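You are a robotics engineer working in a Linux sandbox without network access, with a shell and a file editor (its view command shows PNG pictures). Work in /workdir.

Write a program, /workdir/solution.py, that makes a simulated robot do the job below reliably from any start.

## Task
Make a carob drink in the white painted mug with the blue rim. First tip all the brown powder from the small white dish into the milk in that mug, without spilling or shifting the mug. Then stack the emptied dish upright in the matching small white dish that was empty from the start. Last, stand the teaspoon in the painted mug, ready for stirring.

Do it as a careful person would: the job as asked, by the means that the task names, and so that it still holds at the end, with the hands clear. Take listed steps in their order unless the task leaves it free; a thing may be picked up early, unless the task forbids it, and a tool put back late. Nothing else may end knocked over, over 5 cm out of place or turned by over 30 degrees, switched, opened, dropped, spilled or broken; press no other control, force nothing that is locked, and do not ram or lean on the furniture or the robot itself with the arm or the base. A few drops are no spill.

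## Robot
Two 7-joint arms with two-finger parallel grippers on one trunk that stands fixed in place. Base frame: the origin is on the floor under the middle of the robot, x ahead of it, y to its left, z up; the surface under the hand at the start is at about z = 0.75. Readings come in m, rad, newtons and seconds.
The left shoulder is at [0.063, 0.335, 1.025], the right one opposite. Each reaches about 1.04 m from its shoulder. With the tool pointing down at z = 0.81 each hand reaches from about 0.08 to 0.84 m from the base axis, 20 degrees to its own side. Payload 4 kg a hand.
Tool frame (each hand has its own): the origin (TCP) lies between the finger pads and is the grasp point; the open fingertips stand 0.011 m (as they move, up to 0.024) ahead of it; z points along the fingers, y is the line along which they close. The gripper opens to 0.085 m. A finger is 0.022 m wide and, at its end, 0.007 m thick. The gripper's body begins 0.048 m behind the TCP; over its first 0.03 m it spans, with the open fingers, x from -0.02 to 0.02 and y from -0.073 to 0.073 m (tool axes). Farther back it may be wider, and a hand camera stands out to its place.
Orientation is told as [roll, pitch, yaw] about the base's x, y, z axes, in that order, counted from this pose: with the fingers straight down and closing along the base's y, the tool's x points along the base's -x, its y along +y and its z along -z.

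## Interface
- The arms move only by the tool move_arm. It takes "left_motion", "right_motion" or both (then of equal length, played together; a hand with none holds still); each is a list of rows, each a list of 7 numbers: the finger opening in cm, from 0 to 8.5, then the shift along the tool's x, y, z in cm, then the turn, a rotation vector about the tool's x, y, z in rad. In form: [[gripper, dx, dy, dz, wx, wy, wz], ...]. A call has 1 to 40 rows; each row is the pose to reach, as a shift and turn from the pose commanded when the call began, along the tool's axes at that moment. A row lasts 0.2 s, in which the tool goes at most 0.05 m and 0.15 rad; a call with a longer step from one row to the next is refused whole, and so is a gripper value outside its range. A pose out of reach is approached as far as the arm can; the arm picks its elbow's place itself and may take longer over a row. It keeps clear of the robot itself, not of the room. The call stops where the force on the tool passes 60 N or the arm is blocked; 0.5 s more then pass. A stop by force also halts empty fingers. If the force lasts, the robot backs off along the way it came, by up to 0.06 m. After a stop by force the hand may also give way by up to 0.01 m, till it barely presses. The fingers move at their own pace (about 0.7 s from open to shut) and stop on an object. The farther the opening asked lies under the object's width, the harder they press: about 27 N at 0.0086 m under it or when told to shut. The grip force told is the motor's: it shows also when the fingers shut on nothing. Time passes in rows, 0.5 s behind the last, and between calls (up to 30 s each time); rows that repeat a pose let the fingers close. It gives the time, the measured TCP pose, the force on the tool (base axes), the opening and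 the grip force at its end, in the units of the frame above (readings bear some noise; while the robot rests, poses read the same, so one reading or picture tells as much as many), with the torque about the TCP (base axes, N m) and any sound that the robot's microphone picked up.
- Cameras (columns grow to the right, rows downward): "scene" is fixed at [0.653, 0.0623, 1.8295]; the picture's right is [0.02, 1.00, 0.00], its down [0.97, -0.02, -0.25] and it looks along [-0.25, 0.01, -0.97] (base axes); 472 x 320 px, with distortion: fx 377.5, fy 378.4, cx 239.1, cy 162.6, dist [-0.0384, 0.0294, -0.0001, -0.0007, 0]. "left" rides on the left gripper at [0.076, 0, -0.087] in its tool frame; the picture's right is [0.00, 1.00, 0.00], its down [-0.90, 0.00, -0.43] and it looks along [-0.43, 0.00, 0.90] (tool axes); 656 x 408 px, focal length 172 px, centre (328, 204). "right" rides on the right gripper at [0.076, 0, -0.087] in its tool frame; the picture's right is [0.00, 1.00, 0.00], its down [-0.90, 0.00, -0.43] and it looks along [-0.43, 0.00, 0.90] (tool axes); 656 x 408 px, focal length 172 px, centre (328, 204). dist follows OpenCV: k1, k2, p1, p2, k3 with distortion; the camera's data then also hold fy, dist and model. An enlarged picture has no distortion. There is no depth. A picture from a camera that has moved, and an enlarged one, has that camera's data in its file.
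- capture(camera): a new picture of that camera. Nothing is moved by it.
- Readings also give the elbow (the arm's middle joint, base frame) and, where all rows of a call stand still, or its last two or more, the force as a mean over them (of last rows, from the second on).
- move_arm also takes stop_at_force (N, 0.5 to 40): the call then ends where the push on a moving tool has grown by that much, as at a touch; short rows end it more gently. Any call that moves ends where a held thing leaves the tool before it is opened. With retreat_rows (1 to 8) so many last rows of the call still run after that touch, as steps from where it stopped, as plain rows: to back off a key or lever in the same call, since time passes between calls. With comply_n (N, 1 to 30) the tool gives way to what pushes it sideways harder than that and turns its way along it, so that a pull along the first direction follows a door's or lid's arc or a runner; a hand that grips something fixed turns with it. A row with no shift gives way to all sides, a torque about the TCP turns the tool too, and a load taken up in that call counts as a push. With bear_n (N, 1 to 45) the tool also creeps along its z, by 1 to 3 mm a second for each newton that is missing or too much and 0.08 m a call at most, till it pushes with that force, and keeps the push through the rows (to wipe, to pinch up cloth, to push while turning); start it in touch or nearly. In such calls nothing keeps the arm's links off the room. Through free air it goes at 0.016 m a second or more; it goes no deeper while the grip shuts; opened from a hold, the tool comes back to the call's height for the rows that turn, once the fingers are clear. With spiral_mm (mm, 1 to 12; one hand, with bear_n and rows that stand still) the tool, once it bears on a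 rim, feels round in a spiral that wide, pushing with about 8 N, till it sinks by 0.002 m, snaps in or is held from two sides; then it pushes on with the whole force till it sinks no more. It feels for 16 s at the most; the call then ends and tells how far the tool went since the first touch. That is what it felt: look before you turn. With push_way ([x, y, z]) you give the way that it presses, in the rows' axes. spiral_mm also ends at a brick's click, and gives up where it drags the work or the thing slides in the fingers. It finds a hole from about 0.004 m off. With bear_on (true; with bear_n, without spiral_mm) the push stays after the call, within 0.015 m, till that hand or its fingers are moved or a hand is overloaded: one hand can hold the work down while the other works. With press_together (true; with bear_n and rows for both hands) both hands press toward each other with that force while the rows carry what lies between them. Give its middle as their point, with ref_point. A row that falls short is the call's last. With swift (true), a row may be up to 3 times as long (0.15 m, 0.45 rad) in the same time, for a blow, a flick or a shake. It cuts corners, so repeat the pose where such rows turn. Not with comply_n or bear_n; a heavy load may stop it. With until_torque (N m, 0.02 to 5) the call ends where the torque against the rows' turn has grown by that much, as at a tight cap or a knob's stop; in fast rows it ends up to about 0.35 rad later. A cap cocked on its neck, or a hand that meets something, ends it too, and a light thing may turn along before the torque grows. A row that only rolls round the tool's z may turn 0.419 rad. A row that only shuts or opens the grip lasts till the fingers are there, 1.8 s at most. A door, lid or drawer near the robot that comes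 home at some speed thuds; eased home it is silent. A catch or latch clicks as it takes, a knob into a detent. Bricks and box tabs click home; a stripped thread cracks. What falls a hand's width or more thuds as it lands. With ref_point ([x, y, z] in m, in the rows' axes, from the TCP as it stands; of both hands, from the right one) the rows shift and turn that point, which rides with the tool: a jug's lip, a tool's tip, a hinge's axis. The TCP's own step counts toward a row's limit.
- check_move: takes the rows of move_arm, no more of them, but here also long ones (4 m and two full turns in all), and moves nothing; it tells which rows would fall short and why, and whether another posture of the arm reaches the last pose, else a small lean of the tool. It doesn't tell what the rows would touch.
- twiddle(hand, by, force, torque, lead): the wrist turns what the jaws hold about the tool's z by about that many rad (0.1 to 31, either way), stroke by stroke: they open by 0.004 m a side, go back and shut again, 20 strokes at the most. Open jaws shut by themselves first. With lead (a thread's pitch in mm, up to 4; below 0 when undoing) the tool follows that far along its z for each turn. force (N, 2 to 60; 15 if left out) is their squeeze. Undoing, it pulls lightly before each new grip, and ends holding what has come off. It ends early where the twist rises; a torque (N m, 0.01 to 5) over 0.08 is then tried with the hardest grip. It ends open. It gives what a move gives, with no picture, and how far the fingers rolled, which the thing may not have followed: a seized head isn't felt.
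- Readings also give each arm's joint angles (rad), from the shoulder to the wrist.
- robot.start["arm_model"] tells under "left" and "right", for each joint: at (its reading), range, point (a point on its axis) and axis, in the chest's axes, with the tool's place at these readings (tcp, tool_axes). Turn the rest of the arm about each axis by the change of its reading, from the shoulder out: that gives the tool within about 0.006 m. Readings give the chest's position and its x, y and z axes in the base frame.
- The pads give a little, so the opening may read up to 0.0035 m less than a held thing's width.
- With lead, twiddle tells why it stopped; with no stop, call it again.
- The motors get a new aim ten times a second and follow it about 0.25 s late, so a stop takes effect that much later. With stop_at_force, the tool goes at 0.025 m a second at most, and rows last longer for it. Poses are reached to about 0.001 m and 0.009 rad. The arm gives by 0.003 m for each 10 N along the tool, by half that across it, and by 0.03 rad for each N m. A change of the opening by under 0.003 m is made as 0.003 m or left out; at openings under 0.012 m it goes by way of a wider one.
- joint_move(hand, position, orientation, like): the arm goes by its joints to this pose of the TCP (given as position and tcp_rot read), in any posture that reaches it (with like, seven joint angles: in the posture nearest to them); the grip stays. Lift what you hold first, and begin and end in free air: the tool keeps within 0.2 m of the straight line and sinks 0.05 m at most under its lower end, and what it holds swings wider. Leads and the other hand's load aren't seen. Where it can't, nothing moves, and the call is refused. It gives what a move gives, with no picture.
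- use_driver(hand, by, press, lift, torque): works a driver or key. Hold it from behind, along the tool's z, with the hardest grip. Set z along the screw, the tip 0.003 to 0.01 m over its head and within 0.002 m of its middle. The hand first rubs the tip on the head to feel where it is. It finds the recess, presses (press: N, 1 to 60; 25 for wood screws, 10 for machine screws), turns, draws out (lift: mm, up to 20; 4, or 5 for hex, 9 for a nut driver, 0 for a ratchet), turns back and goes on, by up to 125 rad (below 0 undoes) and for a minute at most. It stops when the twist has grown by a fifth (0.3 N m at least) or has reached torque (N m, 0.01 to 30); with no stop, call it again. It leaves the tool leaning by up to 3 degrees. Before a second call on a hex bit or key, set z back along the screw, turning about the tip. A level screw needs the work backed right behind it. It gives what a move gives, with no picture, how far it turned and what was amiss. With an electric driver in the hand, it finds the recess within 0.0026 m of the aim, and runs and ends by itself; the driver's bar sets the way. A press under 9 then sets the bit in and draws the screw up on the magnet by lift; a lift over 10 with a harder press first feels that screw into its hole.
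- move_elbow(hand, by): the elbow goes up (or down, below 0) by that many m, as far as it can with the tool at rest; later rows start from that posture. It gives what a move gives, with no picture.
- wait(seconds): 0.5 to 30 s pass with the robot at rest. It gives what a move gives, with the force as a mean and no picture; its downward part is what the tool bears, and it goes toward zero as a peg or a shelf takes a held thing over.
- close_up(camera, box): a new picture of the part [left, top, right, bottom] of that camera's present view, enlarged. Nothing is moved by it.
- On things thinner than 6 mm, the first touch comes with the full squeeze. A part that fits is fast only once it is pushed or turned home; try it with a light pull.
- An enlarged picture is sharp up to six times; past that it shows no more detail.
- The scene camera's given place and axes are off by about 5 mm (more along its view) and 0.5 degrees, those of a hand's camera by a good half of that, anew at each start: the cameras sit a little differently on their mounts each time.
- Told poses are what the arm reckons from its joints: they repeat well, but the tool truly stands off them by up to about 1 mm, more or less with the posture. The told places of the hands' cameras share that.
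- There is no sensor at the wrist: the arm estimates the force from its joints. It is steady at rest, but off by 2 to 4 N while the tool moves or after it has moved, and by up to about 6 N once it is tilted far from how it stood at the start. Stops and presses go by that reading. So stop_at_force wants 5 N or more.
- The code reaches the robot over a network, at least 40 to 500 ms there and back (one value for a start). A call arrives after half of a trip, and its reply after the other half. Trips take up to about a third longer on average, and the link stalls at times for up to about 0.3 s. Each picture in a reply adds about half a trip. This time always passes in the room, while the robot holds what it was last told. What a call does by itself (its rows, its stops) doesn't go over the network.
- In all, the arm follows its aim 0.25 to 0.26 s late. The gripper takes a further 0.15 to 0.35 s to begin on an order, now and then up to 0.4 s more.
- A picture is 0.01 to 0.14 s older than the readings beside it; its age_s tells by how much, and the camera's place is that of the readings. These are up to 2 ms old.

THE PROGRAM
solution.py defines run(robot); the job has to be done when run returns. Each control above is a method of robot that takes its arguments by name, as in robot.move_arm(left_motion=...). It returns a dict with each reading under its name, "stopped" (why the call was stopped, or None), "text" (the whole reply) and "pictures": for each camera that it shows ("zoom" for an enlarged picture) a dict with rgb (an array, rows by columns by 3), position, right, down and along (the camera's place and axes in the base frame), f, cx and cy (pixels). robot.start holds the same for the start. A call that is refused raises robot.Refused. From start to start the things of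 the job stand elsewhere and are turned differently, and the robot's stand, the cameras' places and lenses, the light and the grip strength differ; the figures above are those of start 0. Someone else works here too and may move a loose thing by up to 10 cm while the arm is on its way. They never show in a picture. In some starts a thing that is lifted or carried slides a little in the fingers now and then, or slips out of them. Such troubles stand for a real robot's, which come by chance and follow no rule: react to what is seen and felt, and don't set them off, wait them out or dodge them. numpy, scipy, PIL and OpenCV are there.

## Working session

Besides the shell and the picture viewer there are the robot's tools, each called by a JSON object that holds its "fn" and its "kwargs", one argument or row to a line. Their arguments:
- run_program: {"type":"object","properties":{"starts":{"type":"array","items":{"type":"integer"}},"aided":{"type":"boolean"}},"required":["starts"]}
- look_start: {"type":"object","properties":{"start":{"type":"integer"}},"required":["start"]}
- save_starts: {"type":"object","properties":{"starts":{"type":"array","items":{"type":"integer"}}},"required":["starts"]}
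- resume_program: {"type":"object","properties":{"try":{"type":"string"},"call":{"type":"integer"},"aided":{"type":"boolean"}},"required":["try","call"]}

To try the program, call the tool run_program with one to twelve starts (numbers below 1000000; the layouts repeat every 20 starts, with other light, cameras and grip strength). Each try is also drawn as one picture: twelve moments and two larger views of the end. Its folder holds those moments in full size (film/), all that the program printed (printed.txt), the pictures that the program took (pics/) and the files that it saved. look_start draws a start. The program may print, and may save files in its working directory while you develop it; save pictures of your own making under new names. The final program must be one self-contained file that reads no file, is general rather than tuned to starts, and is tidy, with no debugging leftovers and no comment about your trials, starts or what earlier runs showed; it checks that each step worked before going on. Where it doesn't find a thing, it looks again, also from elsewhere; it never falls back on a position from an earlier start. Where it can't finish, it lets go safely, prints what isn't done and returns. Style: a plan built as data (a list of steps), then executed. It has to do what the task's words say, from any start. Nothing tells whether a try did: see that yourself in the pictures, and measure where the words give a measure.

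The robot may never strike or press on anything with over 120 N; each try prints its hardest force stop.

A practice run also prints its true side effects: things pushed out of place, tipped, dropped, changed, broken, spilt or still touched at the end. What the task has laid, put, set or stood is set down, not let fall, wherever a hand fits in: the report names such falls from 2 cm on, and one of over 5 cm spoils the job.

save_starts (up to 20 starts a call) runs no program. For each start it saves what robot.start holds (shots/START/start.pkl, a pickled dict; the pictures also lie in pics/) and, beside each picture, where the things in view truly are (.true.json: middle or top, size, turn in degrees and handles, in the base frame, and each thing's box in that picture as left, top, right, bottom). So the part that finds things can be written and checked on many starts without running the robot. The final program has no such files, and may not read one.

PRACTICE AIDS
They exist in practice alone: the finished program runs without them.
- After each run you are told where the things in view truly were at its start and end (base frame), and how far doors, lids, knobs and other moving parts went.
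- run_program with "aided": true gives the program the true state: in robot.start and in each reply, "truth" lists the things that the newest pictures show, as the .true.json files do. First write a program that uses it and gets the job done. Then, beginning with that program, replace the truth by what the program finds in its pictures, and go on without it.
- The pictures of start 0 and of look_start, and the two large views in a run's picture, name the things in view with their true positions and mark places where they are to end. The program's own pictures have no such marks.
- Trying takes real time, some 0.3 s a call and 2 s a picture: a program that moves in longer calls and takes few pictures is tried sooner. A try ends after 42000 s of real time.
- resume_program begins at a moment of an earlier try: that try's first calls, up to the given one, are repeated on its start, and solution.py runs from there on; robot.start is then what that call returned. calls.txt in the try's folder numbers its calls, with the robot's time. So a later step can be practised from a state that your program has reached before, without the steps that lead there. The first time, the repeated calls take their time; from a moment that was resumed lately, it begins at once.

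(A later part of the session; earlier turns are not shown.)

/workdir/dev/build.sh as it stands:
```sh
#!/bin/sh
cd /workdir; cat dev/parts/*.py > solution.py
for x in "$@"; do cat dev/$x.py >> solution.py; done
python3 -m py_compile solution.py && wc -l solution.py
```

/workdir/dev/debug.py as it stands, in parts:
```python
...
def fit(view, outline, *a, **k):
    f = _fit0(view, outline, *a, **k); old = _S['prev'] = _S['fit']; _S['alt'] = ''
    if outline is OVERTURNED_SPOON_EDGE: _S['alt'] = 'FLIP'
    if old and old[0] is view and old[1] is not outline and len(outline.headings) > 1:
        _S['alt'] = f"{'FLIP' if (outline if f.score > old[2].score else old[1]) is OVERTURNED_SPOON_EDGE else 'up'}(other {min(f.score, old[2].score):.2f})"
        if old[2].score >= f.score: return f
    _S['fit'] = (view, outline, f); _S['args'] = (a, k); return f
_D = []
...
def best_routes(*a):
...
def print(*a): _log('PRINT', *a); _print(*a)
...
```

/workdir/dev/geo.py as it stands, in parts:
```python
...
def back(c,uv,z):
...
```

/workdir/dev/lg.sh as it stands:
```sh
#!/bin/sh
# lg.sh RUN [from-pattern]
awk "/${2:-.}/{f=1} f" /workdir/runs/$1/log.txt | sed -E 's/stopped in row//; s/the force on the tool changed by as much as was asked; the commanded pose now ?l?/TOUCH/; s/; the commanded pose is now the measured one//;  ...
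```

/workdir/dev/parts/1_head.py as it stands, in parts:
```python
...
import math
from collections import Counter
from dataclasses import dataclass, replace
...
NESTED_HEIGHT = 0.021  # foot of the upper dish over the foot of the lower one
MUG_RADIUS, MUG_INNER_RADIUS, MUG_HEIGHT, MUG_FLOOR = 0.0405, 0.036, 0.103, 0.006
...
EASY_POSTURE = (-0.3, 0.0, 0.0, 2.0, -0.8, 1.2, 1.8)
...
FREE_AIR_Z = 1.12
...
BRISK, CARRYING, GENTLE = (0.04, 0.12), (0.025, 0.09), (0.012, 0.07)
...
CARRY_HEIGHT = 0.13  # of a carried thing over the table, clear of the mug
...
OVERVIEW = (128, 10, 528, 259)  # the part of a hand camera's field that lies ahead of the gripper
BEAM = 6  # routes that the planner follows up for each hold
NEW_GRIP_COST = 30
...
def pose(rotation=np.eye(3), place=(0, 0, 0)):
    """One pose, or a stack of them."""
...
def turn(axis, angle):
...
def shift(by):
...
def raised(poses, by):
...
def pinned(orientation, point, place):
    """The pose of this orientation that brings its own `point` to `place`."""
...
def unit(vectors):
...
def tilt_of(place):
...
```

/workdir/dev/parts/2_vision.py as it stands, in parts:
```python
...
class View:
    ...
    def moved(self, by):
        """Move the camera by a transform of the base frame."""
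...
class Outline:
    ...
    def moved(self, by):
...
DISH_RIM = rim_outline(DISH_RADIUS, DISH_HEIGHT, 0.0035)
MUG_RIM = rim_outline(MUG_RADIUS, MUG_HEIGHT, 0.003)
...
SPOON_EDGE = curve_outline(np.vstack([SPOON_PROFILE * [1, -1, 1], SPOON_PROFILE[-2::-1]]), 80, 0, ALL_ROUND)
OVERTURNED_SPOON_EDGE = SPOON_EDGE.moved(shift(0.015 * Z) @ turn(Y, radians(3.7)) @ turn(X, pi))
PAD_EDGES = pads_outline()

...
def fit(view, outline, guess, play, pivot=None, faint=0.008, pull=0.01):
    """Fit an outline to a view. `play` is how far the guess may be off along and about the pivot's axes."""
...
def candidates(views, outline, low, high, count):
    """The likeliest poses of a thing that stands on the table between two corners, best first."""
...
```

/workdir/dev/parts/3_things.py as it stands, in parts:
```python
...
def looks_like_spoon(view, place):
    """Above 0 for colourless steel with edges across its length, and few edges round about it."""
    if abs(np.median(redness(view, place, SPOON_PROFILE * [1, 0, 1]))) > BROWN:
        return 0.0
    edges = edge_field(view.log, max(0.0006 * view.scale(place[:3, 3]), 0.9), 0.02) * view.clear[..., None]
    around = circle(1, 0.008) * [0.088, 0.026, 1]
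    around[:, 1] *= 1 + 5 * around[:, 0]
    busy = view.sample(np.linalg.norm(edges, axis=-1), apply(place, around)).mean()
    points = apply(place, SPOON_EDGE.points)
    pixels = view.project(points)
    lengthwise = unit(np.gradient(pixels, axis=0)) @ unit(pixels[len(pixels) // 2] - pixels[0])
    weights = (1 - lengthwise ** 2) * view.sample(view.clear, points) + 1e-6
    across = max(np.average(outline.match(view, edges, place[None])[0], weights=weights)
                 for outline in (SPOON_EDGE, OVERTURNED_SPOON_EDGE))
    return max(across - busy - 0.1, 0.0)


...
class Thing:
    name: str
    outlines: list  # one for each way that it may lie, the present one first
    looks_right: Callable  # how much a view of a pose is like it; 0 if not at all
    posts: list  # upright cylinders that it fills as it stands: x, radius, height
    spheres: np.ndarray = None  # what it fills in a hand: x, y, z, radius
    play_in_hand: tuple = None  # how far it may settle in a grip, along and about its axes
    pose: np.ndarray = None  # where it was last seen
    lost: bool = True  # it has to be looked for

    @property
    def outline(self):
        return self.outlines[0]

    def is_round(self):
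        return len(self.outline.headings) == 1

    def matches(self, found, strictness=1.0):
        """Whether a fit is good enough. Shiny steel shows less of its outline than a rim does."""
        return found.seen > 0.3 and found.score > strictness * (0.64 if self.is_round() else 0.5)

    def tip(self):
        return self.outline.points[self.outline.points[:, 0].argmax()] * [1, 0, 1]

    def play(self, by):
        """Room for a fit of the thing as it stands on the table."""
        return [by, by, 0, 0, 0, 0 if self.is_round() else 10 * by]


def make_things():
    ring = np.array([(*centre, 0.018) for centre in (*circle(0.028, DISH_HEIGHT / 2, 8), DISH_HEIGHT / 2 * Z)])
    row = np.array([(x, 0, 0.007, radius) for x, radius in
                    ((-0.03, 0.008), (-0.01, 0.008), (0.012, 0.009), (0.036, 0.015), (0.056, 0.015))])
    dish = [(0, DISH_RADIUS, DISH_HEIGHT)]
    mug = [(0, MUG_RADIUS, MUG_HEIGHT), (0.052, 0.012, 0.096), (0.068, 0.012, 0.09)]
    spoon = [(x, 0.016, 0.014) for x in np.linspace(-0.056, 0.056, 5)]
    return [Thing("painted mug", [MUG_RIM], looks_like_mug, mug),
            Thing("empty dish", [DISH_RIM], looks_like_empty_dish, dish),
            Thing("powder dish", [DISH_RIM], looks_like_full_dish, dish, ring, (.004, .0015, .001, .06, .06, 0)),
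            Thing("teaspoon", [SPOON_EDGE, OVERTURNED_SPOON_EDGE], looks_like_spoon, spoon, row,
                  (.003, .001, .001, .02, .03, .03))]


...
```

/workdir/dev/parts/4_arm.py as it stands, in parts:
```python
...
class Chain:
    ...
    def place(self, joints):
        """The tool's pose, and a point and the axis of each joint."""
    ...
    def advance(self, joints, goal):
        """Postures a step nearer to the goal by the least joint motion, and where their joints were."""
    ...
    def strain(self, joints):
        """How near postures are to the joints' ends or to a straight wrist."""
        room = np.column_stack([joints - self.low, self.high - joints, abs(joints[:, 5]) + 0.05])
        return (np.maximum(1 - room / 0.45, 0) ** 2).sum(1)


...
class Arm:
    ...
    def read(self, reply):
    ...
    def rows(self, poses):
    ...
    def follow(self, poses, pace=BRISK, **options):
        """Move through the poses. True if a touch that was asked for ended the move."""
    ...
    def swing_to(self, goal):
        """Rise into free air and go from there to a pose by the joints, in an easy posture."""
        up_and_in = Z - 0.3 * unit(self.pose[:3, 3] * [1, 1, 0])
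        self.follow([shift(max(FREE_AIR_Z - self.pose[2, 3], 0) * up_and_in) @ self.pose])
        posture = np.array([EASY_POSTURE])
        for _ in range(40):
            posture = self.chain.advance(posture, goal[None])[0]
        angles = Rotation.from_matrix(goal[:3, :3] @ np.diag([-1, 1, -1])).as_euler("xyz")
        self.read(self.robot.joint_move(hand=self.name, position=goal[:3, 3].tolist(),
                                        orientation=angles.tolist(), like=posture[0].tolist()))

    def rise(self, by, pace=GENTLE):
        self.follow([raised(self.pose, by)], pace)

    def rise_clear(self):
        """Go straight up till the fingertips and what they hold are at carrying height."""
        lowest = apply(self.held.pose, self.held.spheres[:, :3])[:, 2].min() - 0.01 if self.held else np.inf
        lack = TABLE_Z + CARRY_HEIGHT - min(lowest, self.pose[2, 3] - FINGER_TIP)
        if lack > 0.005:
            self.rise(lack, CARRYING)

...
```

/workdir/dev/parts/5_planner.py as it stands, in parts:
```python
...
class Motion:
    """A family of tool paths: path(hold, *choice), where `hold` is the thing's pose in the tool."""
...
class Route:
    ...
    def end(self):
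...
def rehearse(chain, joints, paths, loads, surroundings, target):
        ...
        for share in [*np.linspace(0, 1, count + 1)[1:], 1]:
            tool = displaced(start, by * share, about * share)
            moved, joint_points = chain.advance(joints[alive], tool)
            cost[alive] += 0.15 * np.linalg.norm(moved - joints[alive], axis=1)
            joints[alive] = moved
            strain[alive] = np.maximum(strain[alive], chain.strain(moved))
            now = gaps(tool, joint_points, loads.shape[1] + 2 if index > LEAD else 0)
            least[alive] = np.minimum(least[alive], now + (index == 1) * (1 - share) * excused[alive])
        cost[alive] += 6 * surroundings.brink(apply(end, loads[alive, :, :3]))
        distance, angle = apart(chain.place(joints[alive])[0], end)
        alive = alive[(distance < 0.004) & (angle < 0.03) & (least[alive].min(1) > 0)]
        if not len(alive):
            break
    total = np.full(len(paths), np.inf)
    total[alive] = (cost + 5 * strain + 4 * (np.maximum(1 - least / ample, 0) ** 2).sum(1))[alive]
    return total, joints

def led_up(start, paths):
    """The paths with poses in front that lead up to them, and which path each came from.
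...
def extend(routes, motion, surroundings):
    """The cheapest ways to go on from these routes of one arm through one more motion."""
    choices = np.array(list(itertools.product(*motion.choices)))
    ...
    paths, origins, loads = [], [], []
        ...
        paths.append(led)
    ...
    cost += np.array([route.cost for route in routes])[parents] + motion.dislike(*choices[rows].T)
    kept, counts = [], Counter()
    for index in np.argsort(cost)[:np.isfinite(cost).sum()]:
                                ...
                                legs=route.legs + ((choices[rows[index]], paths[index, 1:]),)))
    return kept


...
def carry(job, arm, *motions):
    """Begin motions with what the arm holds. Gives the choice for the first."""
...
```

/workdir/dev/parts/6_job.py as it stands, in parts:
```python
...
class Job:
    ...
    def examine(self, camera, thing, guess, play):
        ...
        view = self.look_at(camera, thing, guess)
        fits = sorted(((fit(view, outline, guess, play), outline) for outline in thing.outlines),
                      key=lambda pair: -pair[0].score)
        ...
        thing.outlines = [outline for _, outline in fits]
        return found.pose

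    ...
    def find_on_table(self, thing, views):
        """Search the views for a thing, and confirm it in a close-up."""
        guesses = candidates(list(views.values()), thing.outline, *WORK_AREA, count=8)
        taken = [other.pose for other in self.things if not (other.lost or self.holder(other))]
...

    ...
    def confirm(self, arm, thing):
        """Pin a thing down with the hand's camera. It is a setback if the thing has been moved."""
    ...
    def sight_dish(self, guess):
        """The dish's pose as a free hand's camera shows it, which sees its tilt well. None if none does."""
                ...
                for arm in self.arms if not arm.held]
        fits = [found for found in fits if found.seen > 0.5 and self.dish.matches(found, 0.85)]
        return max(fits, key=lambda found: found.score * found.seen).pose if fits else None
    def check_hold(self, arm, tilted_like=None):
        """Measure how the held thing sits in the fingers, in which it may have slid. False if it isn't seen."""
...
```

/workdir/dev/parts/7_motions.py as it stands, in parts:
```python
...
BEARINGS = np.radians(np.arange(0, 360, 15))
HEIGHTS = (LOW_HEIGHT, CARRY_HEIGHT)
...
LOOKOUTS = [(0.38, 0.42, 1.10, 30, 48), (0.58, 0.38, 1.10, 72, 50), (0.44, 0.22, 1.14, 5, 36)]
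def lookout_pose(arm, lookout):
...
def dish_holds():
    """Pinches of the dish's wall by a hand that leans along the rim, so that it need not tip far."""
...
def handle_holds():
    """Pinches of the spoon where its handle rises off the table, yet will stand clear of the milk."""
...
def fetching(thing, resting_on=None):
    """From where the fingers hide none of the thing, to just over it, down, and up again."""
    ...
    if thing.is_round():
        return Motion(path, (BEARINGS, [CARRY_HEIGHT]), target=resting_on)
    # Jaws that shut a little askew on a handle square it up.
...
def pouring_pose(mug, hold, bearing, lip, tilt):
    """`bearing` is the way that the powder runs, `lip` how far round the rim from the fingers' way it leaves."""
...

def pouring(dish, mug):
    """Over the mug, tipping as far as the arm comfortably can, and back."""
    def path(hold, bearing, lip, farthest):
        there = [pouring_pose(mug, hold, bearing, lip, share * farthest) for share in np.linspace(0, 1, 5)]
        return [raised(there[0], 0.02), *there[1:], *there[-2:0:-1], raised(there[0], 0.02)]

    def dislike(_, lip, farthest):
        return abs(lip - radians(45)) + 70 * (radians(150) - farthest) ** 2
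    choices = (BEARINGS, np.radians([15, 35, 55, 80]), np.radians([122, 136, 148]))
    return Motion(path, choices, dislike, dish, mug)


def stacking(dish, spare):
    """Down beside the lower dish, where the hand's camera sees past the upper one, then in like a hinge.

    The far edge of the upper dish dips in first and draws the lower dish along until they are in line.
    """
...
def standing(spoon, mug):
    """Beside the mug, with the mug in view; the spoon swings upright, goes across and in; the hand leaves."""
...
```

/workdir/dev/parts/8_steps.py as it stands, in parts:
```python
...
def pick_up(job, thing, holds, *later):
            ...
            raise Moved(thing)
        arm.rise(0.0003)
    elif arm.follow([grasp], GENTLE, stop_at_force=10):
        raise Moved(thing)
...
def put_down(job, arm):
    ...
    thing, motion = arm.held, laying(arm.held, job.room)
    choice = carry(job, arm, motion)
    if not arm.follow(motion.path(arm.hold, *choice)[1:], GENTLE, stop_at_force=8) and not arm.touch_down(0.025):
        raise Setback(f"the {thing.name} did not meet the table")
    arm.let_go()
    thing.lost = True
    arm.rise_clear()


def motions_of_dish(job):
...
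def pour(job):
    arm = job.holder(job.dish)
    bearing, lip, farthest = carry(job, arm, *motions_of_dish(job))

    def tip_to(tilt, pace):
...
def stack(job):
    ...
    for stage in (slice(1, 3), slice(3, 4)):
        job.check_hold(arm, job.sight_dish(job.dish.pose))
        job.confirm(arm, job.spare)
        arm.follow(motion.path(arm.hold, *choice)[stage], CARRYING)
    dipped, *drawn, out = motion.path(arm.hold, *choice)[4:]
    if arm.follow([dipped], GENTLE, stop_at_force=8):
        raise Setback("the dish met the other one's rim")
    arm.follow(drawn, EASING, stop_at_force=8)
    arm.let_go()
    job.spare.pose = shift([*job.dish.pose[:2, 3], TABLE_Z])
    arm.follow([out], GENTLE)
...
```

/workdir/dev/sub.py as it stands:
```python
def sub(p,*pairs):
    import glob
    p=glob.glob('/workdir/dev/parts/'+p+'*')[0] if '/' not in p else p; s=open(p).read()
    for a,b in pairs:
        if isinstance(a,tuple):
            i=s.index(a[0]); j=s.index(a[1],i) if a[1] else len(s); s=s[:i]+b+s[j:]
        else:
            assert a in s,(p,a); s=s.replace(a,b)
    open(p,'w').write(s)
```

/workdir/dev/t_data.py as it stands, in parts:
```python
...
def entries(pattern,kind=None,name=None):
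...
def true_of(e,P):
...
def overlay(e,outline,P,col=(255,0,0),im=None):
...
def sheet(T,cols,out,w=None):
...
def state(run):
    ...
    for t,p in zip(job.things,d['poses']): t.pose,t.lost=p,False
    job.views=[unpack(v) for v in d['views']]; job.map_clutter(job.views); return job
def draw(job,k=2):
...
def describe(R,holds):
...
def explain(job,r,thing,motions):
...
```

```bash
cd /workdir && dev/lg.sh 022_start84 "#123" | grep -v "ROUTE None" | head -16; grep -E "^ *5[345]\b" runs/022_start95/calls.txt | cut -c1-200; python3 - <<'E'
exec(open('/workdir/dev/t_data.py').read())
T=[]
for e in entries('022*','sight'):
    f=fit(e['v'],DISH_RIM,*e['args'][0],**e['args'][1])
    if f.score<.61: print(e['run'],e['n'],round(f.score,2),round(np.degrees(tilt_of(f.pose)),1),true_of(e,f.pose)[1]['tilt']); T.append(overlay(e,DISH_RIM,f.pose))
T=T[:6]+[overlay(e,SPOON_EDGE,e['pose']) for e in entries('022_start84','see','spoon') if 123<e['n']<150][:6]
sheet(T,4,'/workdir/pics/c.png',420)
job=state('022_start95'); c=job.arms[0].chain; print(c.low,c.high)
q=np.tile(job.arms[0].joints,(12,1)); q[:,3]=np.arange(12)*.1; p=c.place(q)[1]; print(np.linalg.norm(p[:,5]-p[:,1],axis=1))
E
```

```text
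 224.6 #123 handle 0.14
 224.6 #124 see teaspoon by right: ok 0.76/1.00 d=6.8 FLIP(other 0.70) err [5.9 5.1 0. ] tilt 0.0/18
 245.9 #126 ROUTE teaspoon left hold7 cost 11.7 [0 2] [60 -7 2] 4s q [ 1.29 1.17 0.86 0.82 -0.18 1.05 2. ]
 245.9 #127 see teaspoon by left: ok 0.56/1.00 d=6.6 FLIP(other 0.53) err [10.2 0.1 0. ] tilt 0.0/18
 247.9 #129 see teaspoon by left: NO 0.48/1.00 d=17.6 FLIP(other 0.38) err [-7.2 -2. 0. ] tilt 0.0/18
 247.9 PRINT stand the teaspoon in the mug: the teaspoon is no longer where it was
 256.6 #138 handle 0.15
 256.6 #139 see teaspoon by right: NO 0.76/1.00 d=2.1 FLIP(other 0.54) err [135.3 599. 0. ] tilt 0.0/18
 256.6 #140 see teaspoon by scene: NO 0.66/1.00 d=14.3 FLIP(other 0.54) err [123.8 606.7 0. ] tilt 0.0/18
 256.6 #141 see teaspoon by left: NO 0.63/1.00 d=1.6 FLIP(other 0.59) err [ 49.5 688. 0. ] tilt 0.0/18
 256.6 #142 see teaspoon by right: NO 0.63/1.00 d=6.0 FLIP(other 0.61) err [ 53.9 680.8 0. ] tilt 0.0/18
 256.6 #143 see teaspoon by right: NO 0.62/1.00 d=2.5 up(other 0.60) err [176.6 600.7 0. ] tilt 0.0/18
 256.6 #144 see teaspoon by scene: NO 0.59/1.00 d=5.2 up(other 0.55) err [174. 596.9 0. ] tilt 0.0/18
 256.6 #145 see teaspoon by right: ok 0.76/1.00 d=1.5 FLIP(other 0.67) err [6.3 4.9 0. ] tilt 0.0/18
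 280.1 #147 ROUTE teaspoon left hold7 cost 11.7 [0 2] [60 -7 2] 3s q [ 1.3 1.17 0.88 0.82 -0.21 1.05 2.02]
 280.1 #148 see teaspoon by left: ok 0.57/1.00 d=11.2 up(other 0.54) err [-2.4 -2.2 0. ] tilt 0.0/18
53 121.1 s move_arm
54 122.5 s move_arm
55 124.6 s move_arm
022_start84 45 0.53 3.5 4
022_start84 49 0.53 2.2 1
022_start87 46 0.61 5.3 5
022_start90 59 0.53 2.6 4
022_start90 63 0.6 4.0 3
022_start91 45 0.59 2.3 1
022_start98 45 0.61 2.3 1
022_start98 49 0.55 4.8 1
[-3.0543 -2.1991 -3.0543  0.0349 -3.0543 -2.042  -3.0543] [3.0543 2.1991 3.0543 2.5307 3.0543 2.042  3.0543]
[0.7353 0.7341 0.7312 0.7264 0.7199 0.7116 0.7016 0.6899 0.6765 0.6614 0.6448 0.6266]
```

View /workdir/pics/c.png

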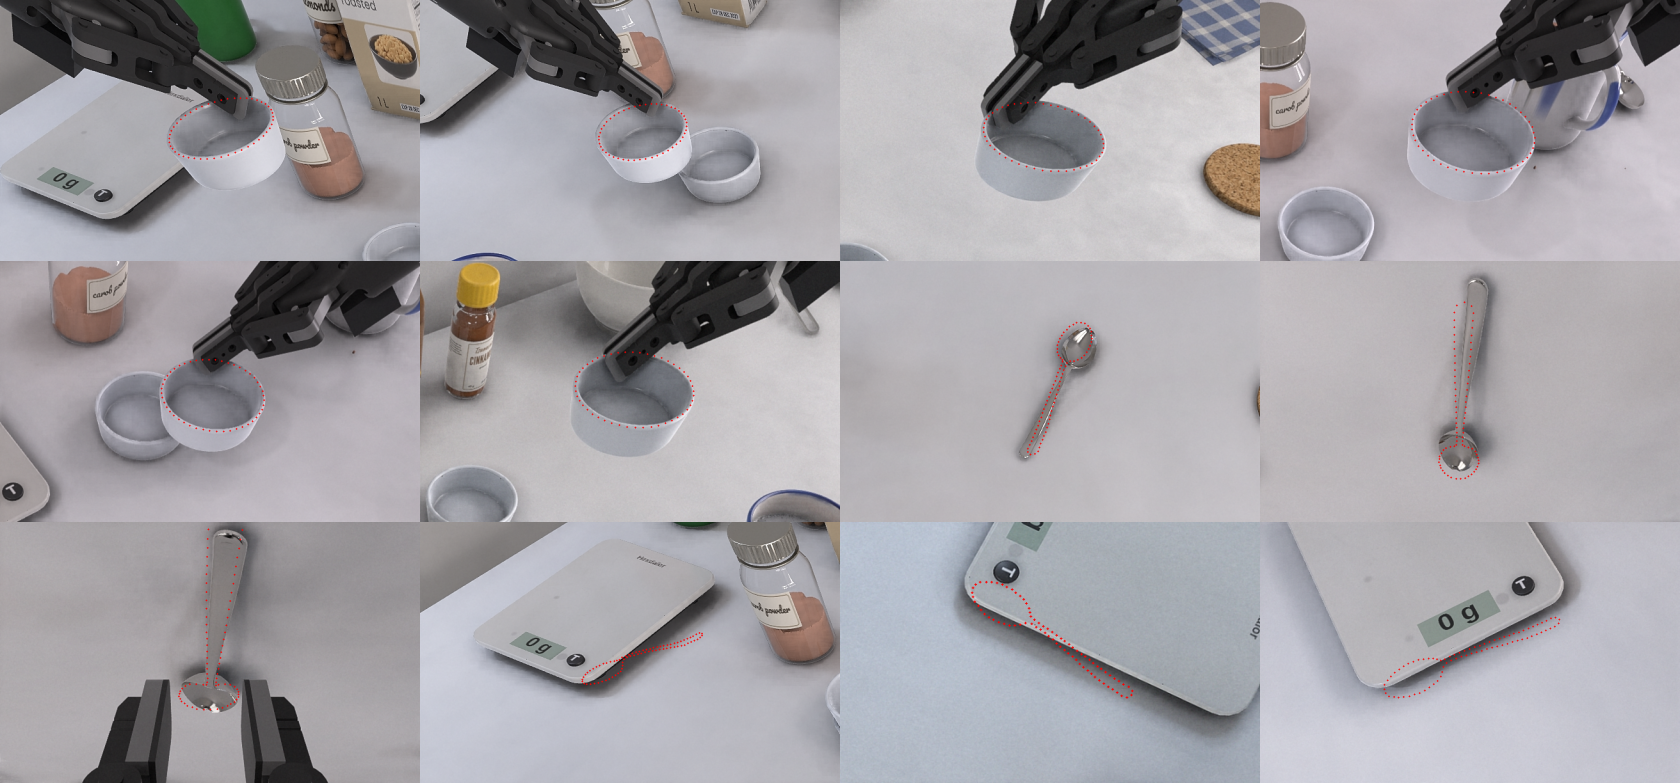

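```bash
cd /workdir && python3 - <<'E'
exec(open('/workdir/dev/t_data.py').read())
T=[]
for e in entries('022*','see','spoon'):
    err,t=true_of(e,e['pose'])
    if t['tilt']>3 and np.linalg.norm(err)<20:
        S=shift([*t['centre'][:2],.75])@turn(Z,radians(t['yaw']))
        O=[SPOON_EDGE,OVERTURNED_SPOON_EDGE]+[SPOON_EDGE.moved(pinned(turn(X,radians(r)),.007*Z,.007*Z)) for r in (18,-18)]
        F=[fit(e['v'],o,S,[.004,.004,0,0,0,.04]) for o in O]; k=np.argmax([f.score for f in F])
        print(e['run'][-2:],e['n'],t['tilt'],t['centre'][2],[round(float(f.score),2) for f in F],true_of(e,F[k].pose)[0][:2].round(1),true_of(e,F[0].pose)[0][:2].round(1))
E
```

```text
84 124 18 0.757 [0.7, 0.76, 0.74, 0.59] [5.9 5.1] [1.7 1.3]
84 127 18 0.757 [0.57, 0.57, 0.69, 0.46] [-1.8 -0.3] [-2.5 -1.7]
84 129 18 0.757 [0.39, 0.49, 0.6, 0.4] [-2.5 -0.5] [-0.3 -0.9]
84 145 18 0.757 [0.73, 0.76, 0.7, 0.6] [6.2 4.9] [1.8 1.2]
84 148 18 0.757 [0.57, 0.6, 0.7, 0.5] [-0.7 -0.7] [-2.6 -2.1]
84 150 18 0.757 [0.42, 0.46, 0.59, 0.35] [-4.  -0.9] [ 4.1 -0.5]
84 160 18 0.757 [0.7, 0.76, 0.73, 0.63] [5.4 4.9] [1.8 1.3]
84 163 18 0.757 [0.7, 0.67, 0.75, 0.63] [-1.2 -0.2] [-1.1 -0.9]
84 165 18 0.757 [0.55, 0.56, 0.71, 0.47] [-4.3 -0.5] [-4.8 -1.6]
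84 186 13 0.757 [0.77, 0.6, 0.71, 0.76] [1.  3.2] [1.  3.2]
84 189 13 0.757 [0.71, 0.65, 0.69, 0.78] [-1.4 -0.6] [-2.1  0.5]
84 191 13 0.757 [0.5, 0.56, 0.48, 0.65] [-3.8 -0.4] [-3.8 -0.1]
84 208 176 0.758 [0.58, 0.74, 0.65, 0.46] [0.2 3.4] [-2.  -2.2]
84 211 176 0.758 [0.53, 0.66, 0.58, 0.52] [-3.2 -0.9] [-3.6 -0.7]
84 213 176 0.758 [0.36, 0.77, 0.35, 0.39] [-4.  -1.4] [-7.  -1.4]
87 83 176 0.758 [0.72, 0.75, 0.67, 0.74] [-2.4  0.9] [-2.7  1.7]
87 86 176 0.758 [0.72, 0.75, 0.7, 0.74] [1.2 2.5] [4.  4.5]
87 88 176 0.758 [0.6, 0.8, 0.53, 0.57] [1.8 0.8] [10.6  8.4]
90 99 5 0.757 [0.78, 0.62, 0.76, 0.74] [-1.2 -1.3] [-1.2 -1.3]
90 102 5 0.757 [0.82, 0.71, 0.72, 0.7] [ 0.2 -0.5] [ 0.2 -0.5]
90 104 5 0.757 [0.81, 0.66, 0.63, 0.59] [ 0.  -0.2] [ 0.  -0.2]
90 125 176 0.758 [0.59, 0.79, 0.39, 0.59] [-3.6 -3.1] [-4.1 -4. ]
90 128 176 0.758 [0.8, 0.79, 0.76, 0.8] [ 2.2 -1.4] [ 2.9 -2.3]
90 130 176 0.758 [0.62, 0.75, 0.49, 0.55] [-1.5  0.2] [ 8.2 -3.4]
```

```bash
cd /workdir && python3 - <<'E'
exec(open('dev/sub.py').read())
sub('2_',("OVERTURNED_SPOON_EDGE = SPOON_EDGE.moved(shift(0.015 * Z) @ turn(Y, radians(3.7)) @ turn(X, pi))\n",
'''# A spoon rests level, overturned, or rolled a little to either side.
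SPOON_EDGES = (SPOON_EDGE, SPOON_EDGE.moved(shift(0.015 * Z) @ turn(Y, radians(3.7)) @ turn(X, pi)),
               *(SPOON_EDGE.moved(pinned(turn(X, radians(roll)), 0.007 * Z, 0.007 * Z)) for roll in (16, -16)))
'''))
sub('3_',("(SPOON_EDGE, OVERTURNED_SPOON_EDGE)","SPOON_EDGES"),("[SPOON_EDGE, OVERTURNED_SPOON_EDGE]","SPOON_EDGES"),
("outlines: list  # one for each way that it may lie, the present one first","outlines: tuple  # one for each way that it may lie, the usual one first"),
("[MUG_RIM]","(MUG_RIM,)"),("[DISH_RIM]","(DISH_RIM,)"),
("    @property\n    def outline(self):\n        return self.outlines[0]\n","    def __post_init__(self):\n        self.outline = self.outlines[0]\n"))
sub('6_',(("        fits = sorted(((fit(view, outline, guess, play)","        return found.pose"),'''        found, outline = max(((fit(view, outline, guess, play), outline) for outline in thing.outlines),
                             key=lambda pair: pair[0].score)
        if not (thing.matches(found) and thing.looks_right(view, found.pose)):
            return None
        thing.outline = outline
'''),("        guesses = candidates(","        thing.outline = thing.outlines[0]\n        guesses = candidates("),
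("self.dish.matches(found, 0.85)","self.dish.matches(found, 0.7)"))
sub('4_',('''        """How near postures are to the joints' ends or to a straight wrist."""
        room = np.column_stack([joints - self.low, self.high - joints, abs(joints[:, 5]) + 0.05])
''','''        """How near postures are to the joints' ends, to a straight elbow or to a straight wrist."""
        room = np.column_stack([joints - self.low, self.high - joints, 0.55 * joints[:, 3], abs(joints[:, 5]) + 0.05])
'''),
('''        up_and_in = Z - 0.3 * unit(self.pose[:3, 3] * [1, 1, 0])
        self.follow([shift(max(FREE_AIR_Z - self.pose[2, 3], 0) * up_and_in) @ self.pose])
''','''        while self.pose[2, 3] < FREE_AIR_Z:
            self.rise(0.06, BRISK)
'''),
('''        self.follow([raised(self.pose, by)], pace)
''','''        """Go up; an arm that is nearly straight has to come in a little for that."""
        inward = -0.4 * unit(self.pose[:3, 3] * [1, 1, 0]) if self.joints[3] < 0.45 else 0
        self.follow([shift(by * (Z + inward)) @ self.pose], pace)
'''),("Go straight up till","Go up till"))
sub('8_',("        arm.rise(0.0003)\n","        arm.follow([raised(arm.pose, 0.0003)])\n"),
('''    choice = carry(job, arm, motion)
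    for stage in (slice(1, 3), slice(3, 4)):
        job.check_hold(arm, job.sight_dish(job.dish.pose))
        job.confirm(arm, job.spare)
        arm.follow(motion.path(arm.hold, *choice)[stage], CARRYING)
    dipped, *drawn, out = motion.path(arm.hold, *choice)[4:]
''','''    job.check_hold(arm, job.sight_dish(job.dish.pose))
    choice = carry(job, arm, motion)
    job.confirm(arm, job.spare)
    arm.follow(motion.path(arm.hold, *choice)[1:3], CARRYING)
    job.check_hold(arm, job.sight_dish(job.dish.pose))
    job.confirm(arm, job.spare)
    over, dipped, *drawn, out = motion.path(arm.hold, *choice)[3:]
    arm.follow([over], CARRYING)
'''),
("    bearing, lip, farthest = carry(job, arm, *motions_of_dish(job))\n",'''    motions = motions_of_dish(job)
    bearing, lip, farthest, _ = choice = carry(job, arm, *motions)
    arm.follow(motions[0].path(arm.hold, *choice)[1:3], CARRYING)
'''))
sub('7_',("Motion(path, (BEARINGS, [CARRY_HEIGHT]), target=resting_on)","Motion(path, (BEARINGS, HEIGHTS), lambda _, height: 20 * height, target=resting_on)"),
(("def pouring(dish","def stacking"),'''def pouring(dish, mug):
    """To the mug's side, up and over it, tipping as far as the arm comfortably can, and back."""
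    beside = mug.pose[:3, 3] + 0.14 * unit((dish.pose - mug.pose)[:3, 3] * [1, 1, 0])

    def path(hold, bearing, lip, farthest, height):
        level, *tipped = [pouring_pose(mug, hold, bearing, lip, share * farthest) for share in np.linspace(0, 1, 5)]
        near, over = pose((level @ hold)[..., :3, :3], beside) @ np.linalg.inv(hold), raised(level, 0.02)
        return [raised(near, height), raised(near, CARRY_HEIGHT), over, *tipped, *tipped[-2::-1], over]

    def dislike(_, lip, farthest, height):
        return abs(lip - radians(45)) + 70 * (radians(150) - farthest) ** 2 + 20 * height
    choices = (BEARINGS, np.radians([15, 35, 55, 80]), np.radians([122, 136, 148]), HEIGHTS)
    return Motion(path, choices, dislike, dish, mug)


'''))
sub('dev/debug.py',(("    if outline is OVERTURNED_SPOON_EDGE","    _S['fit'] = (view"),'''    ix = lambda o: [i for i, e in enumerate(SPOON_EDGES) if e is o]
    _S['alt'] = ix(outline) or ''
    if old and old[0] is view and old[1] is not outline and ix(outline) and old[2].score >= f.score: _S['alt'] = ix(old[1]); return f
'''))
E
dev/build.sh debug; cat > dev/t_all.py <<'E'
exec(open('/workdir/dev/t_data.py').read())
for n in sys.argv[1:]:
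    job=state(n); H=dish_holds(); t=time.time()
    R=best_routes(job,job.arms,job.dish,H,[fetching(job.dish),*motions_of_dish(job)]); line=f'{n[-3:]} {describe(R,H)} {time.time()-t:.0f}s'
    H=handle_holds(); job.dish.pose=raised(job.spare.pose,NESTED_HEIGHT)
    print(line,'|',describe(best_routes(job,job.arms,job.spoon,H,[fetching(job.spoon),standing(job.spoon,job.mug)]),H),flush=True)
E
export OMP_NUM_THREADS=1 OPENBLAS_NUM_THREADS=1; python3 dev/t_all.py 022_start{90,95,98,99,91,83} > /tmp/a.txt 2>&1 & python3 dev/t_all.py 022_start{84,87} 021_start{72,77,62} 019_start58 > /tmp/b.txt 2>&1; wait; cat /tmp/a.txt /tmp/b.txt
```

```text
1504 solution.py
t90 left hold4 cost 12.7 [285   2] [240  55 136   2] [285  35] 36s | NONE
t95 left hold5 cost 20.8 [30  2] [ 30  55 148   2] [15 35] 31s | right hold2 cost 8.9 [0 2] [135   7   2]
t98 right hold5 cost 18.2 [75  2] [150  80 136   2] [60  0] 38s | right hold1 cost 6.8 [0 2] [270  -7   2]
t99 left hold4 cost 19.5 [270   2] [240  80 136   7] [ 0 35] 30s | right hold3 cost 7.3 [0 2] [270  -7   2]
t91 right hold4 cost 8.3 [0 2] [315  35 148   2] [15 35] 36s | right hold0 cost 8.6 [0 2] [150  -7   2]
t83 left hold4 cost 28.7 [45  2] [210  55 148   2] [270  35] 22s | right hold3 cost 16.2 [0 2] [285   7   2]
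t84 left hold4 cost 17.4 [285   2] [225  35 148   2] [315  35] 37s | right hold1 cost 11.6 [0 2] [270   7   2]
t87 right hold5 cost 19.2 [105   2] [150  35 148   2] [90 35] 41s | right hold3 cost 11.3 [0 2] [270   7   2]
t72 right hold5 cost 17.9 [75  2] [120  35 148   2] [90 35] 38s | right hold1 cost 9.3 [0 2] [285   7   2]
t77 right hold5 cost 21.1 [75  2] [135  55 148   2] [75 35] 27s | right hold1 cost 13.5 [0 2] [285  -7   2]
t62 right hold5 cost 17.4 [60  2] [120  55 148   7] [45 35] 27s | right hold4 cost 7.3 [0 2] [150  -7   2]
t58 left hold1 cost 32.9 [240   2] [255  15 122   2] [15 80] 38s | right hold1 cost 7.4 [0 2] [270  -7   2]
```

```bash
cd /workdir && python3 - <<'E'
exec(open('dev/sub.py').read())
sub('5_',(("    kept, counts = [], Counter()","    return kept"),'''    kept, ends = [], defaultdict(list)
    for index in np.argsort(cost)[:np.isfinite(cost).sum()]:
        route = routes[parents[index]]
        postures = ends[id(route.hold)]
        if (len(postures) < max(BEAM, 3 * BEAM / len(routes))
                and all(math.dist(joints[index], other) > 0.3 for other in postures)):
            postures.append(joints[index])
            kept.append(replace(route, cost=cost[index], joints=joints[index],
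                                legs=route.legs + ((choices[rows[index]], paths[index, 1:]),)))
'''),("through one more motion.\"\"\"","through one more motion to unlike postures.\"\"\""),("+= 6 * surroundings.brink","+= 3 * surroundings.brink"))
sub('1_',("from collections import Counter","from collections import defaultdict"),("BEAM = 6","BEAM = 5"))
sub('7_',("70 * (radians(150)","100 * (radians(150)"))
E
export OMP_NUM_THREADS=1 OPENBLAS_NUM_THREADS=1; python3 dev/t_all.py 022_start{90,95,98,99,91,83} > /tmp/a.txt 2>&1 & python3 dev/t_all.py 022_start{84,87} 021_start{72,77,62} 019_start58 > /tmp/b.txt 2>&1; wait; cat /tmp/a.txt /tmp/b.txt
```

```text
t90 left hold4 cost 14.5 [285   2] [240  55 136   2] [285  35] 28s | NONE
t95 left hold5 cost 17.0 [30  2] [ 30  55 148   2] [15 35] 23s | right hold2 cost 7.3 [0 2] [135   7   2]
t98 right hold5 cost 20.0 [75  2] [150  80 136   2] [60  0] 31s | right hold1 cost 6.4 [0 2] [270  -7   2]
t99 right hold4 cost 19.9 [60  2] [315  55 148   7] [30  0] 25s | right hold3 cost 6.1 [0 2] [270  -7   2]
t91 right hold4 cost 8.1 [0 2] [315  35 148   2] [15 35] 28s | right hold0 cost 8.2 [0 2] [150  -7   2]
t83 left hold4 cost 21.0 [45  2] [210  55 148   2] [270  35] 17s | right hold3 cost 13.2 [0 2] [285   7   2]
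t84 left hold4 cost 12.2 [285   2] [225  35 148   2] [315  35] 28s | right hold3 cost 8.1 [0 2] [300  -7   2]
t87 right hold5 cost 13.4 [105   2] [150  35 148   2] [90 35] 33s | right hold5 cost 7.5 [0 2] [315  -7   2]
t72 right hold5 cost 13.3 [75  2] [120  35 148   2] [90 35] 31s | right hold1 cost 7.5 [0 2] [285   7   2]
t77 right hold5 cost 16.5 [75  2] [135  55 148   2] [75 35] 20s | right hold1 cost 9.9 [0 2] [285  -7   2]
t62 right hold5 cost 15.4 [60  2] [120  55 148   7] [45 35] 21s | right hold4 cost 5.2 [0 2] [150  -7   2]
t58 left hold0 cost 37.5 [0 2] [240  35 136   7] [15 80] 29s | right hold1 cost 7.0 [0 2] [270  -7   2]
```

```bash
cd /workdir && python3 - <<'E'
exec(open('dev/sub.py').read())
sub('7_',('''        near, over = pose((level @ hold)[..., :3, :3], beside) @ np.linalg.inv(hold), raised(level, 0.02)
        return [raised(near, height), raised(near, CARRY_HEIGHT), over, *tipped, *tipped[-2::-1], over]
''','''        near, over = pose((level @ hold)[..., :3, :3], beside) @ np.linalg.inv(hold), raised(level, 0.02)
        way_up = [np.where(np.less(height, MUG_HEIGHT)[..., None, None], raised(near, up), over) for up in HEIGHTS]
        return [*way_up, over, *tipped, *tipped[-2::-1], over]
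'''),("To the mug's side, up and over it, tipping","Over the mug, if possible by a low way to its side, tipping"))
E
export OMP_NUM_THREADS=1 OPENBLAS_NUM_THREADS=1; python3 dev/t_all.py 022_start{90,95,98,99,91,83} > /tmp/a.txt 2>&1 & python3 dev/t_all.py 022_start{84,87} 021_start{72,77,62} 019_start58 > /tmp/b.txt 2>&1; wait; cat /tmp/a.txt /tmp/b.txt | cut -d'|' -f1; dev/build.sh debug
```

```text
t90 left hold4 cost 14.5 [285   2] [240  55 136   2] [285  35] 23s 
t95 left hold5 cost 17.0 [30  2] [ 30  55 148   2] [15 35] 24s 
t98 right hold5 cost 20.0 [75  2] [150  80 136   2] [60  0] 24s 
t99 right hold4 cost 18.1 [60  2] [315  55 148   7] [30  0] 23s 
t91 right hold4 cost 8.1 [0 2] [315  35 148   2] [15 35] 25s 
t83 left hold4 cost 21.0 [45  2] [210  55 148   2] [270  35] 17s 
t84 left hold4 cost 12.2 [285   2] [225  35 148   2] [315  35] 23s 
t87 right hold5 cost 13.4 [105   2] [150  35 148   2] [90 35] 29s 
t72 right hold5 cost 13.3 [75  2] [120  35 148   2] [90 35] 26s 
t77 right hold5 cost 16.5 [75  2] [135  55 148   2] [75 35] 15s 
t62 right hold5 cost 18.5 [60  2] [150  55 148   2] [45 35] 21s 
t58 left hold0 cost 37.5 [255   2] [240  35 136   2] [15 80] 24s 
1507 solution.py
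```

```bash
cd /workdir && grep -h "ROUTE powder" runs/022_start90/log.txt | cut -c1-110; python3 - <<'E'
exec(open('/workdir/dev/t_data.py').read())
job=state('022_start90'); H=dish_holds(); M=[fetching(job.dish),*motions_of_dish(job)]
for k in (1,2,3):
    R=best_routes(job,job.arms[1:],job.dish,H[5:],M[:k])
    for r in R[:3]: print(describe([r],H))
explain(job,R[0],job.dish,M)
E
```

```text
  64.1 #22 ROUTE powder dish right hold5 cost 5.6 [75  7] [105  55 148] [60 35] 16s q [ 0.09  0.85  0.38  1.68
 100.1 #36 ROUTE powder dish right hold5 cost 6.0 [60  7] [105  55 148] [60 35] 16s q [ 0.12  0.76  0.4   1.92
 112.1 #45 ROUTE powder dish right hold0 cost 6.1 [105  55 136] [75 35] 1s q [ 0.09  0.99  0.44  1.23 -1.55  1
 137.8 #58 ROUTE powder dish right hold0 cost 0.7 [60 35] 0s q [ 0.56  0.87  0.39  1.4  -1.54  0.86  1.65]
right hold5 cost 3.6 [75  2]
right hold5 cost 3.6 [60  2]
right hold5 cost 3.7 [45  2]
right hold5 cost 18.3 [60  7] [120  55 136   7]
right hold5 cost 22.0 [45  2] [105  80 136   2]
right hold5 cost 24.8 [315   2] [105  80 136   2]
right hold5 cost 18.8 [60  7] [120  55 136   7] [60 35]
right hold5 cost 19.0 [60  7] [120  55 136   7] [45 35]
right hold5 cost 19.5 [60  7] [120  55 136   7] [75 35]
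    0:st0.3 | 1:st0.0 | 2:st0.0 | 3:st0.0 | 4:st0.0 | 5:st0.0
    0:st0.0 | 1:st0.0 | 2:st0.0 | 3:st0.0 | 4:st0.0 | 5:st0.0 | 6:st0.0 | 7:st0.2 | 8:st0.2 | 9:st0.2 | 10:st0.2 | 11:st0.0 | 12:st0.0
    0:st0.0 | 1:st0.0 | 2:st0.0 | 3:st0.0 | 4:st0.0 | 5:st0.0 | 6:st0.0 | 7:st0.0 | 8:st0.0 | 9:st0.0 | 10:st0.0
```

```bash
cd /workdir && python3 - <<'E'
exec(open('/workdir/dev/t_data.py').read())
job=state('022_start90'); H=dish_holds(); M=[fetching(job.dish),*motions_of_dish(job)]
r=best_routes(job,job.arms[1:],job.dish,H[5:],M[:1])[0]
for h in HEIGHTS:
    c=np.r_[np.radians([105,55,148]),h]; P=led_up(r.end(),np.array(M[1].path(r.hold,*c))[None])[0][0,1:]
    explain(job,replace(r,legs=r.legs+((c,P),)),job.dish,M)
E
```

```text
    0:st0.3 | 1:st0.0 | 2:st0.0 | 3:st0.0 | 4:st0.0 | 5:st0.0
    0:st0.0 g20 s4@[ 0.65 -0.11  0.84] | 1:st0.0 g15 s2@[ 0.65 -0.1   0.83] | 2:st0.0 g4 s0@[ 0.67 -0.09  0.81] | 3:st0.0 g11 s2@[ 0.66 -0.12  0.84] | 4:st0.0 | 5:st0.0 | 6:st0.0 | 7:st0.0 g-17 s18@[0.47 0.05 1.07] | 8:st0.2 g5 s18@[0.46 0.08 1.02] | 9:st0.1 g-5 s18@[0.46 0.08 1.03] | 10:st0.0 g-17 s18@[0.47 0.05 1.06] | 11:st0.0 | 12:st0.0
    0:st0.3 | 1:st0.0 | 2:st0.0 | 3:st0.0 | 4:st0.0 | 5:st0.0
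    0:st0.0 g-9 s0@[ 0.68 -0.09  0.84] | 1:st0.0 g-17 s-3@[ 0.68 -0.09  0.84] | 2:st0.0 g-5 s-9@[ 0.73 -0.09  0.87] | 3:st0.0 | 4:st0.0 | 5:st0.0 | 6:st0.0 | 7:st0.0 g-17 s18@[0.47 0.05 1.06] | 8:st0.2 g5 s18@[0.46 0.08 1.02] | 9:st0.2 g-4 s18@[0.46 0.08 1.03] | 10:st0.0 g-17 s18@[0.47 0.05 1.06] | 11:st0.0 | 12:st0.0
```

```bash
cd /workdir && python3 - <<'E'
exec(open('dev/sub.py').read())
sub('dev/t_data.py',("    job.views=[unpack","""    for a in job.arms:
        a.pose=lookout_pose(a,LOOKOUTS[0]); q=np.array([EASY_POSTURE])
        for _ in range(40): q=a.chain.advance(q,a.pose[None])[0]
        a.joints=q[0]
    job.views=[unpack"""))
E
export OMP_NUM_THREADS=1 OPENBLAS_NUM_THREADS=1; python3 dev/t_all.py 022_start{90,95,98,99,91,83} > /tmp/a.txt 2>&1 & python3 dev/t_all.py 022_start{84,87} 021_start{72,77,62} 019_start58 > /tmp/b.txt 2>&1; wait; cat /tmp/a.txt /tmp/b.txt
```

```text
t90 right hold5 cost 10.8 [75  2] [105  55 148   2] [75 35] 27s | NONE
t95 left hold2 cost 14.5 [300   2] [225  35 136   2] [30 35] 23s | right hold2 cost 6.8 [0 2] [135   7   2]
t98 right hold5 cost 10.8 [90  2] [135  55 148   2] [60  0] 26s | right hold1 cost 6.4 [0 2] [165   7   2]
t99 right hold2 cost 18.5 [120   2] [300  55 136   7] [ 0 35] 29s | right hold3 cost 6.1 [0 2] [270  -7   2]
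t91 left hold2 cost 13.6 [255   2] [225  35 136   2] [30 80] 25s | left hold5 cost 6.7 [0 2] [105   7   2]
t83 right hold5 cost 14.6 [60  2] [120  15 148   2] [90 35] 35s | right hold2 cost 8.9 [0 2] [135   7   2]
t84 left hold4 cost 10.9 [285   2] [240  35 148   2] [315  35] 28s | left hold5 cost 7.1 [0 2] [75 -7  2]
t87 right hold5 cost 13.6 [105   2] [135  15 148   2] [90 35] 28s | right hold5 cost 7.6 [0 2] [315  -7   2]
t72 right hold5 cost 11.7 [90  2] [120  15 148   2] [75 35] 31s | right hold1 cost 7.6 [0 2] [285   7   2]
t77 right hold5 cost 13.3 [75  2] [120  55 148   2] [75 35] 22s | right hold1 cost 10.0 [0 2] [285  -7   2]
t62 right hold5 cost 14.6 [60  2] [120  35 148   2] [45 35] 26s | right hold4 cost 5.2 [0 2] [150  -7   2]
t58 left hold0 cost 35.5 [255   2] [240  35 136   2] [15 80] 25s | right hold1 cost 6.4 [0 2] [165   7   2]
```

```bash
cd /workdir; dev/build.sh debug
```

```text
1507 solution.py
```

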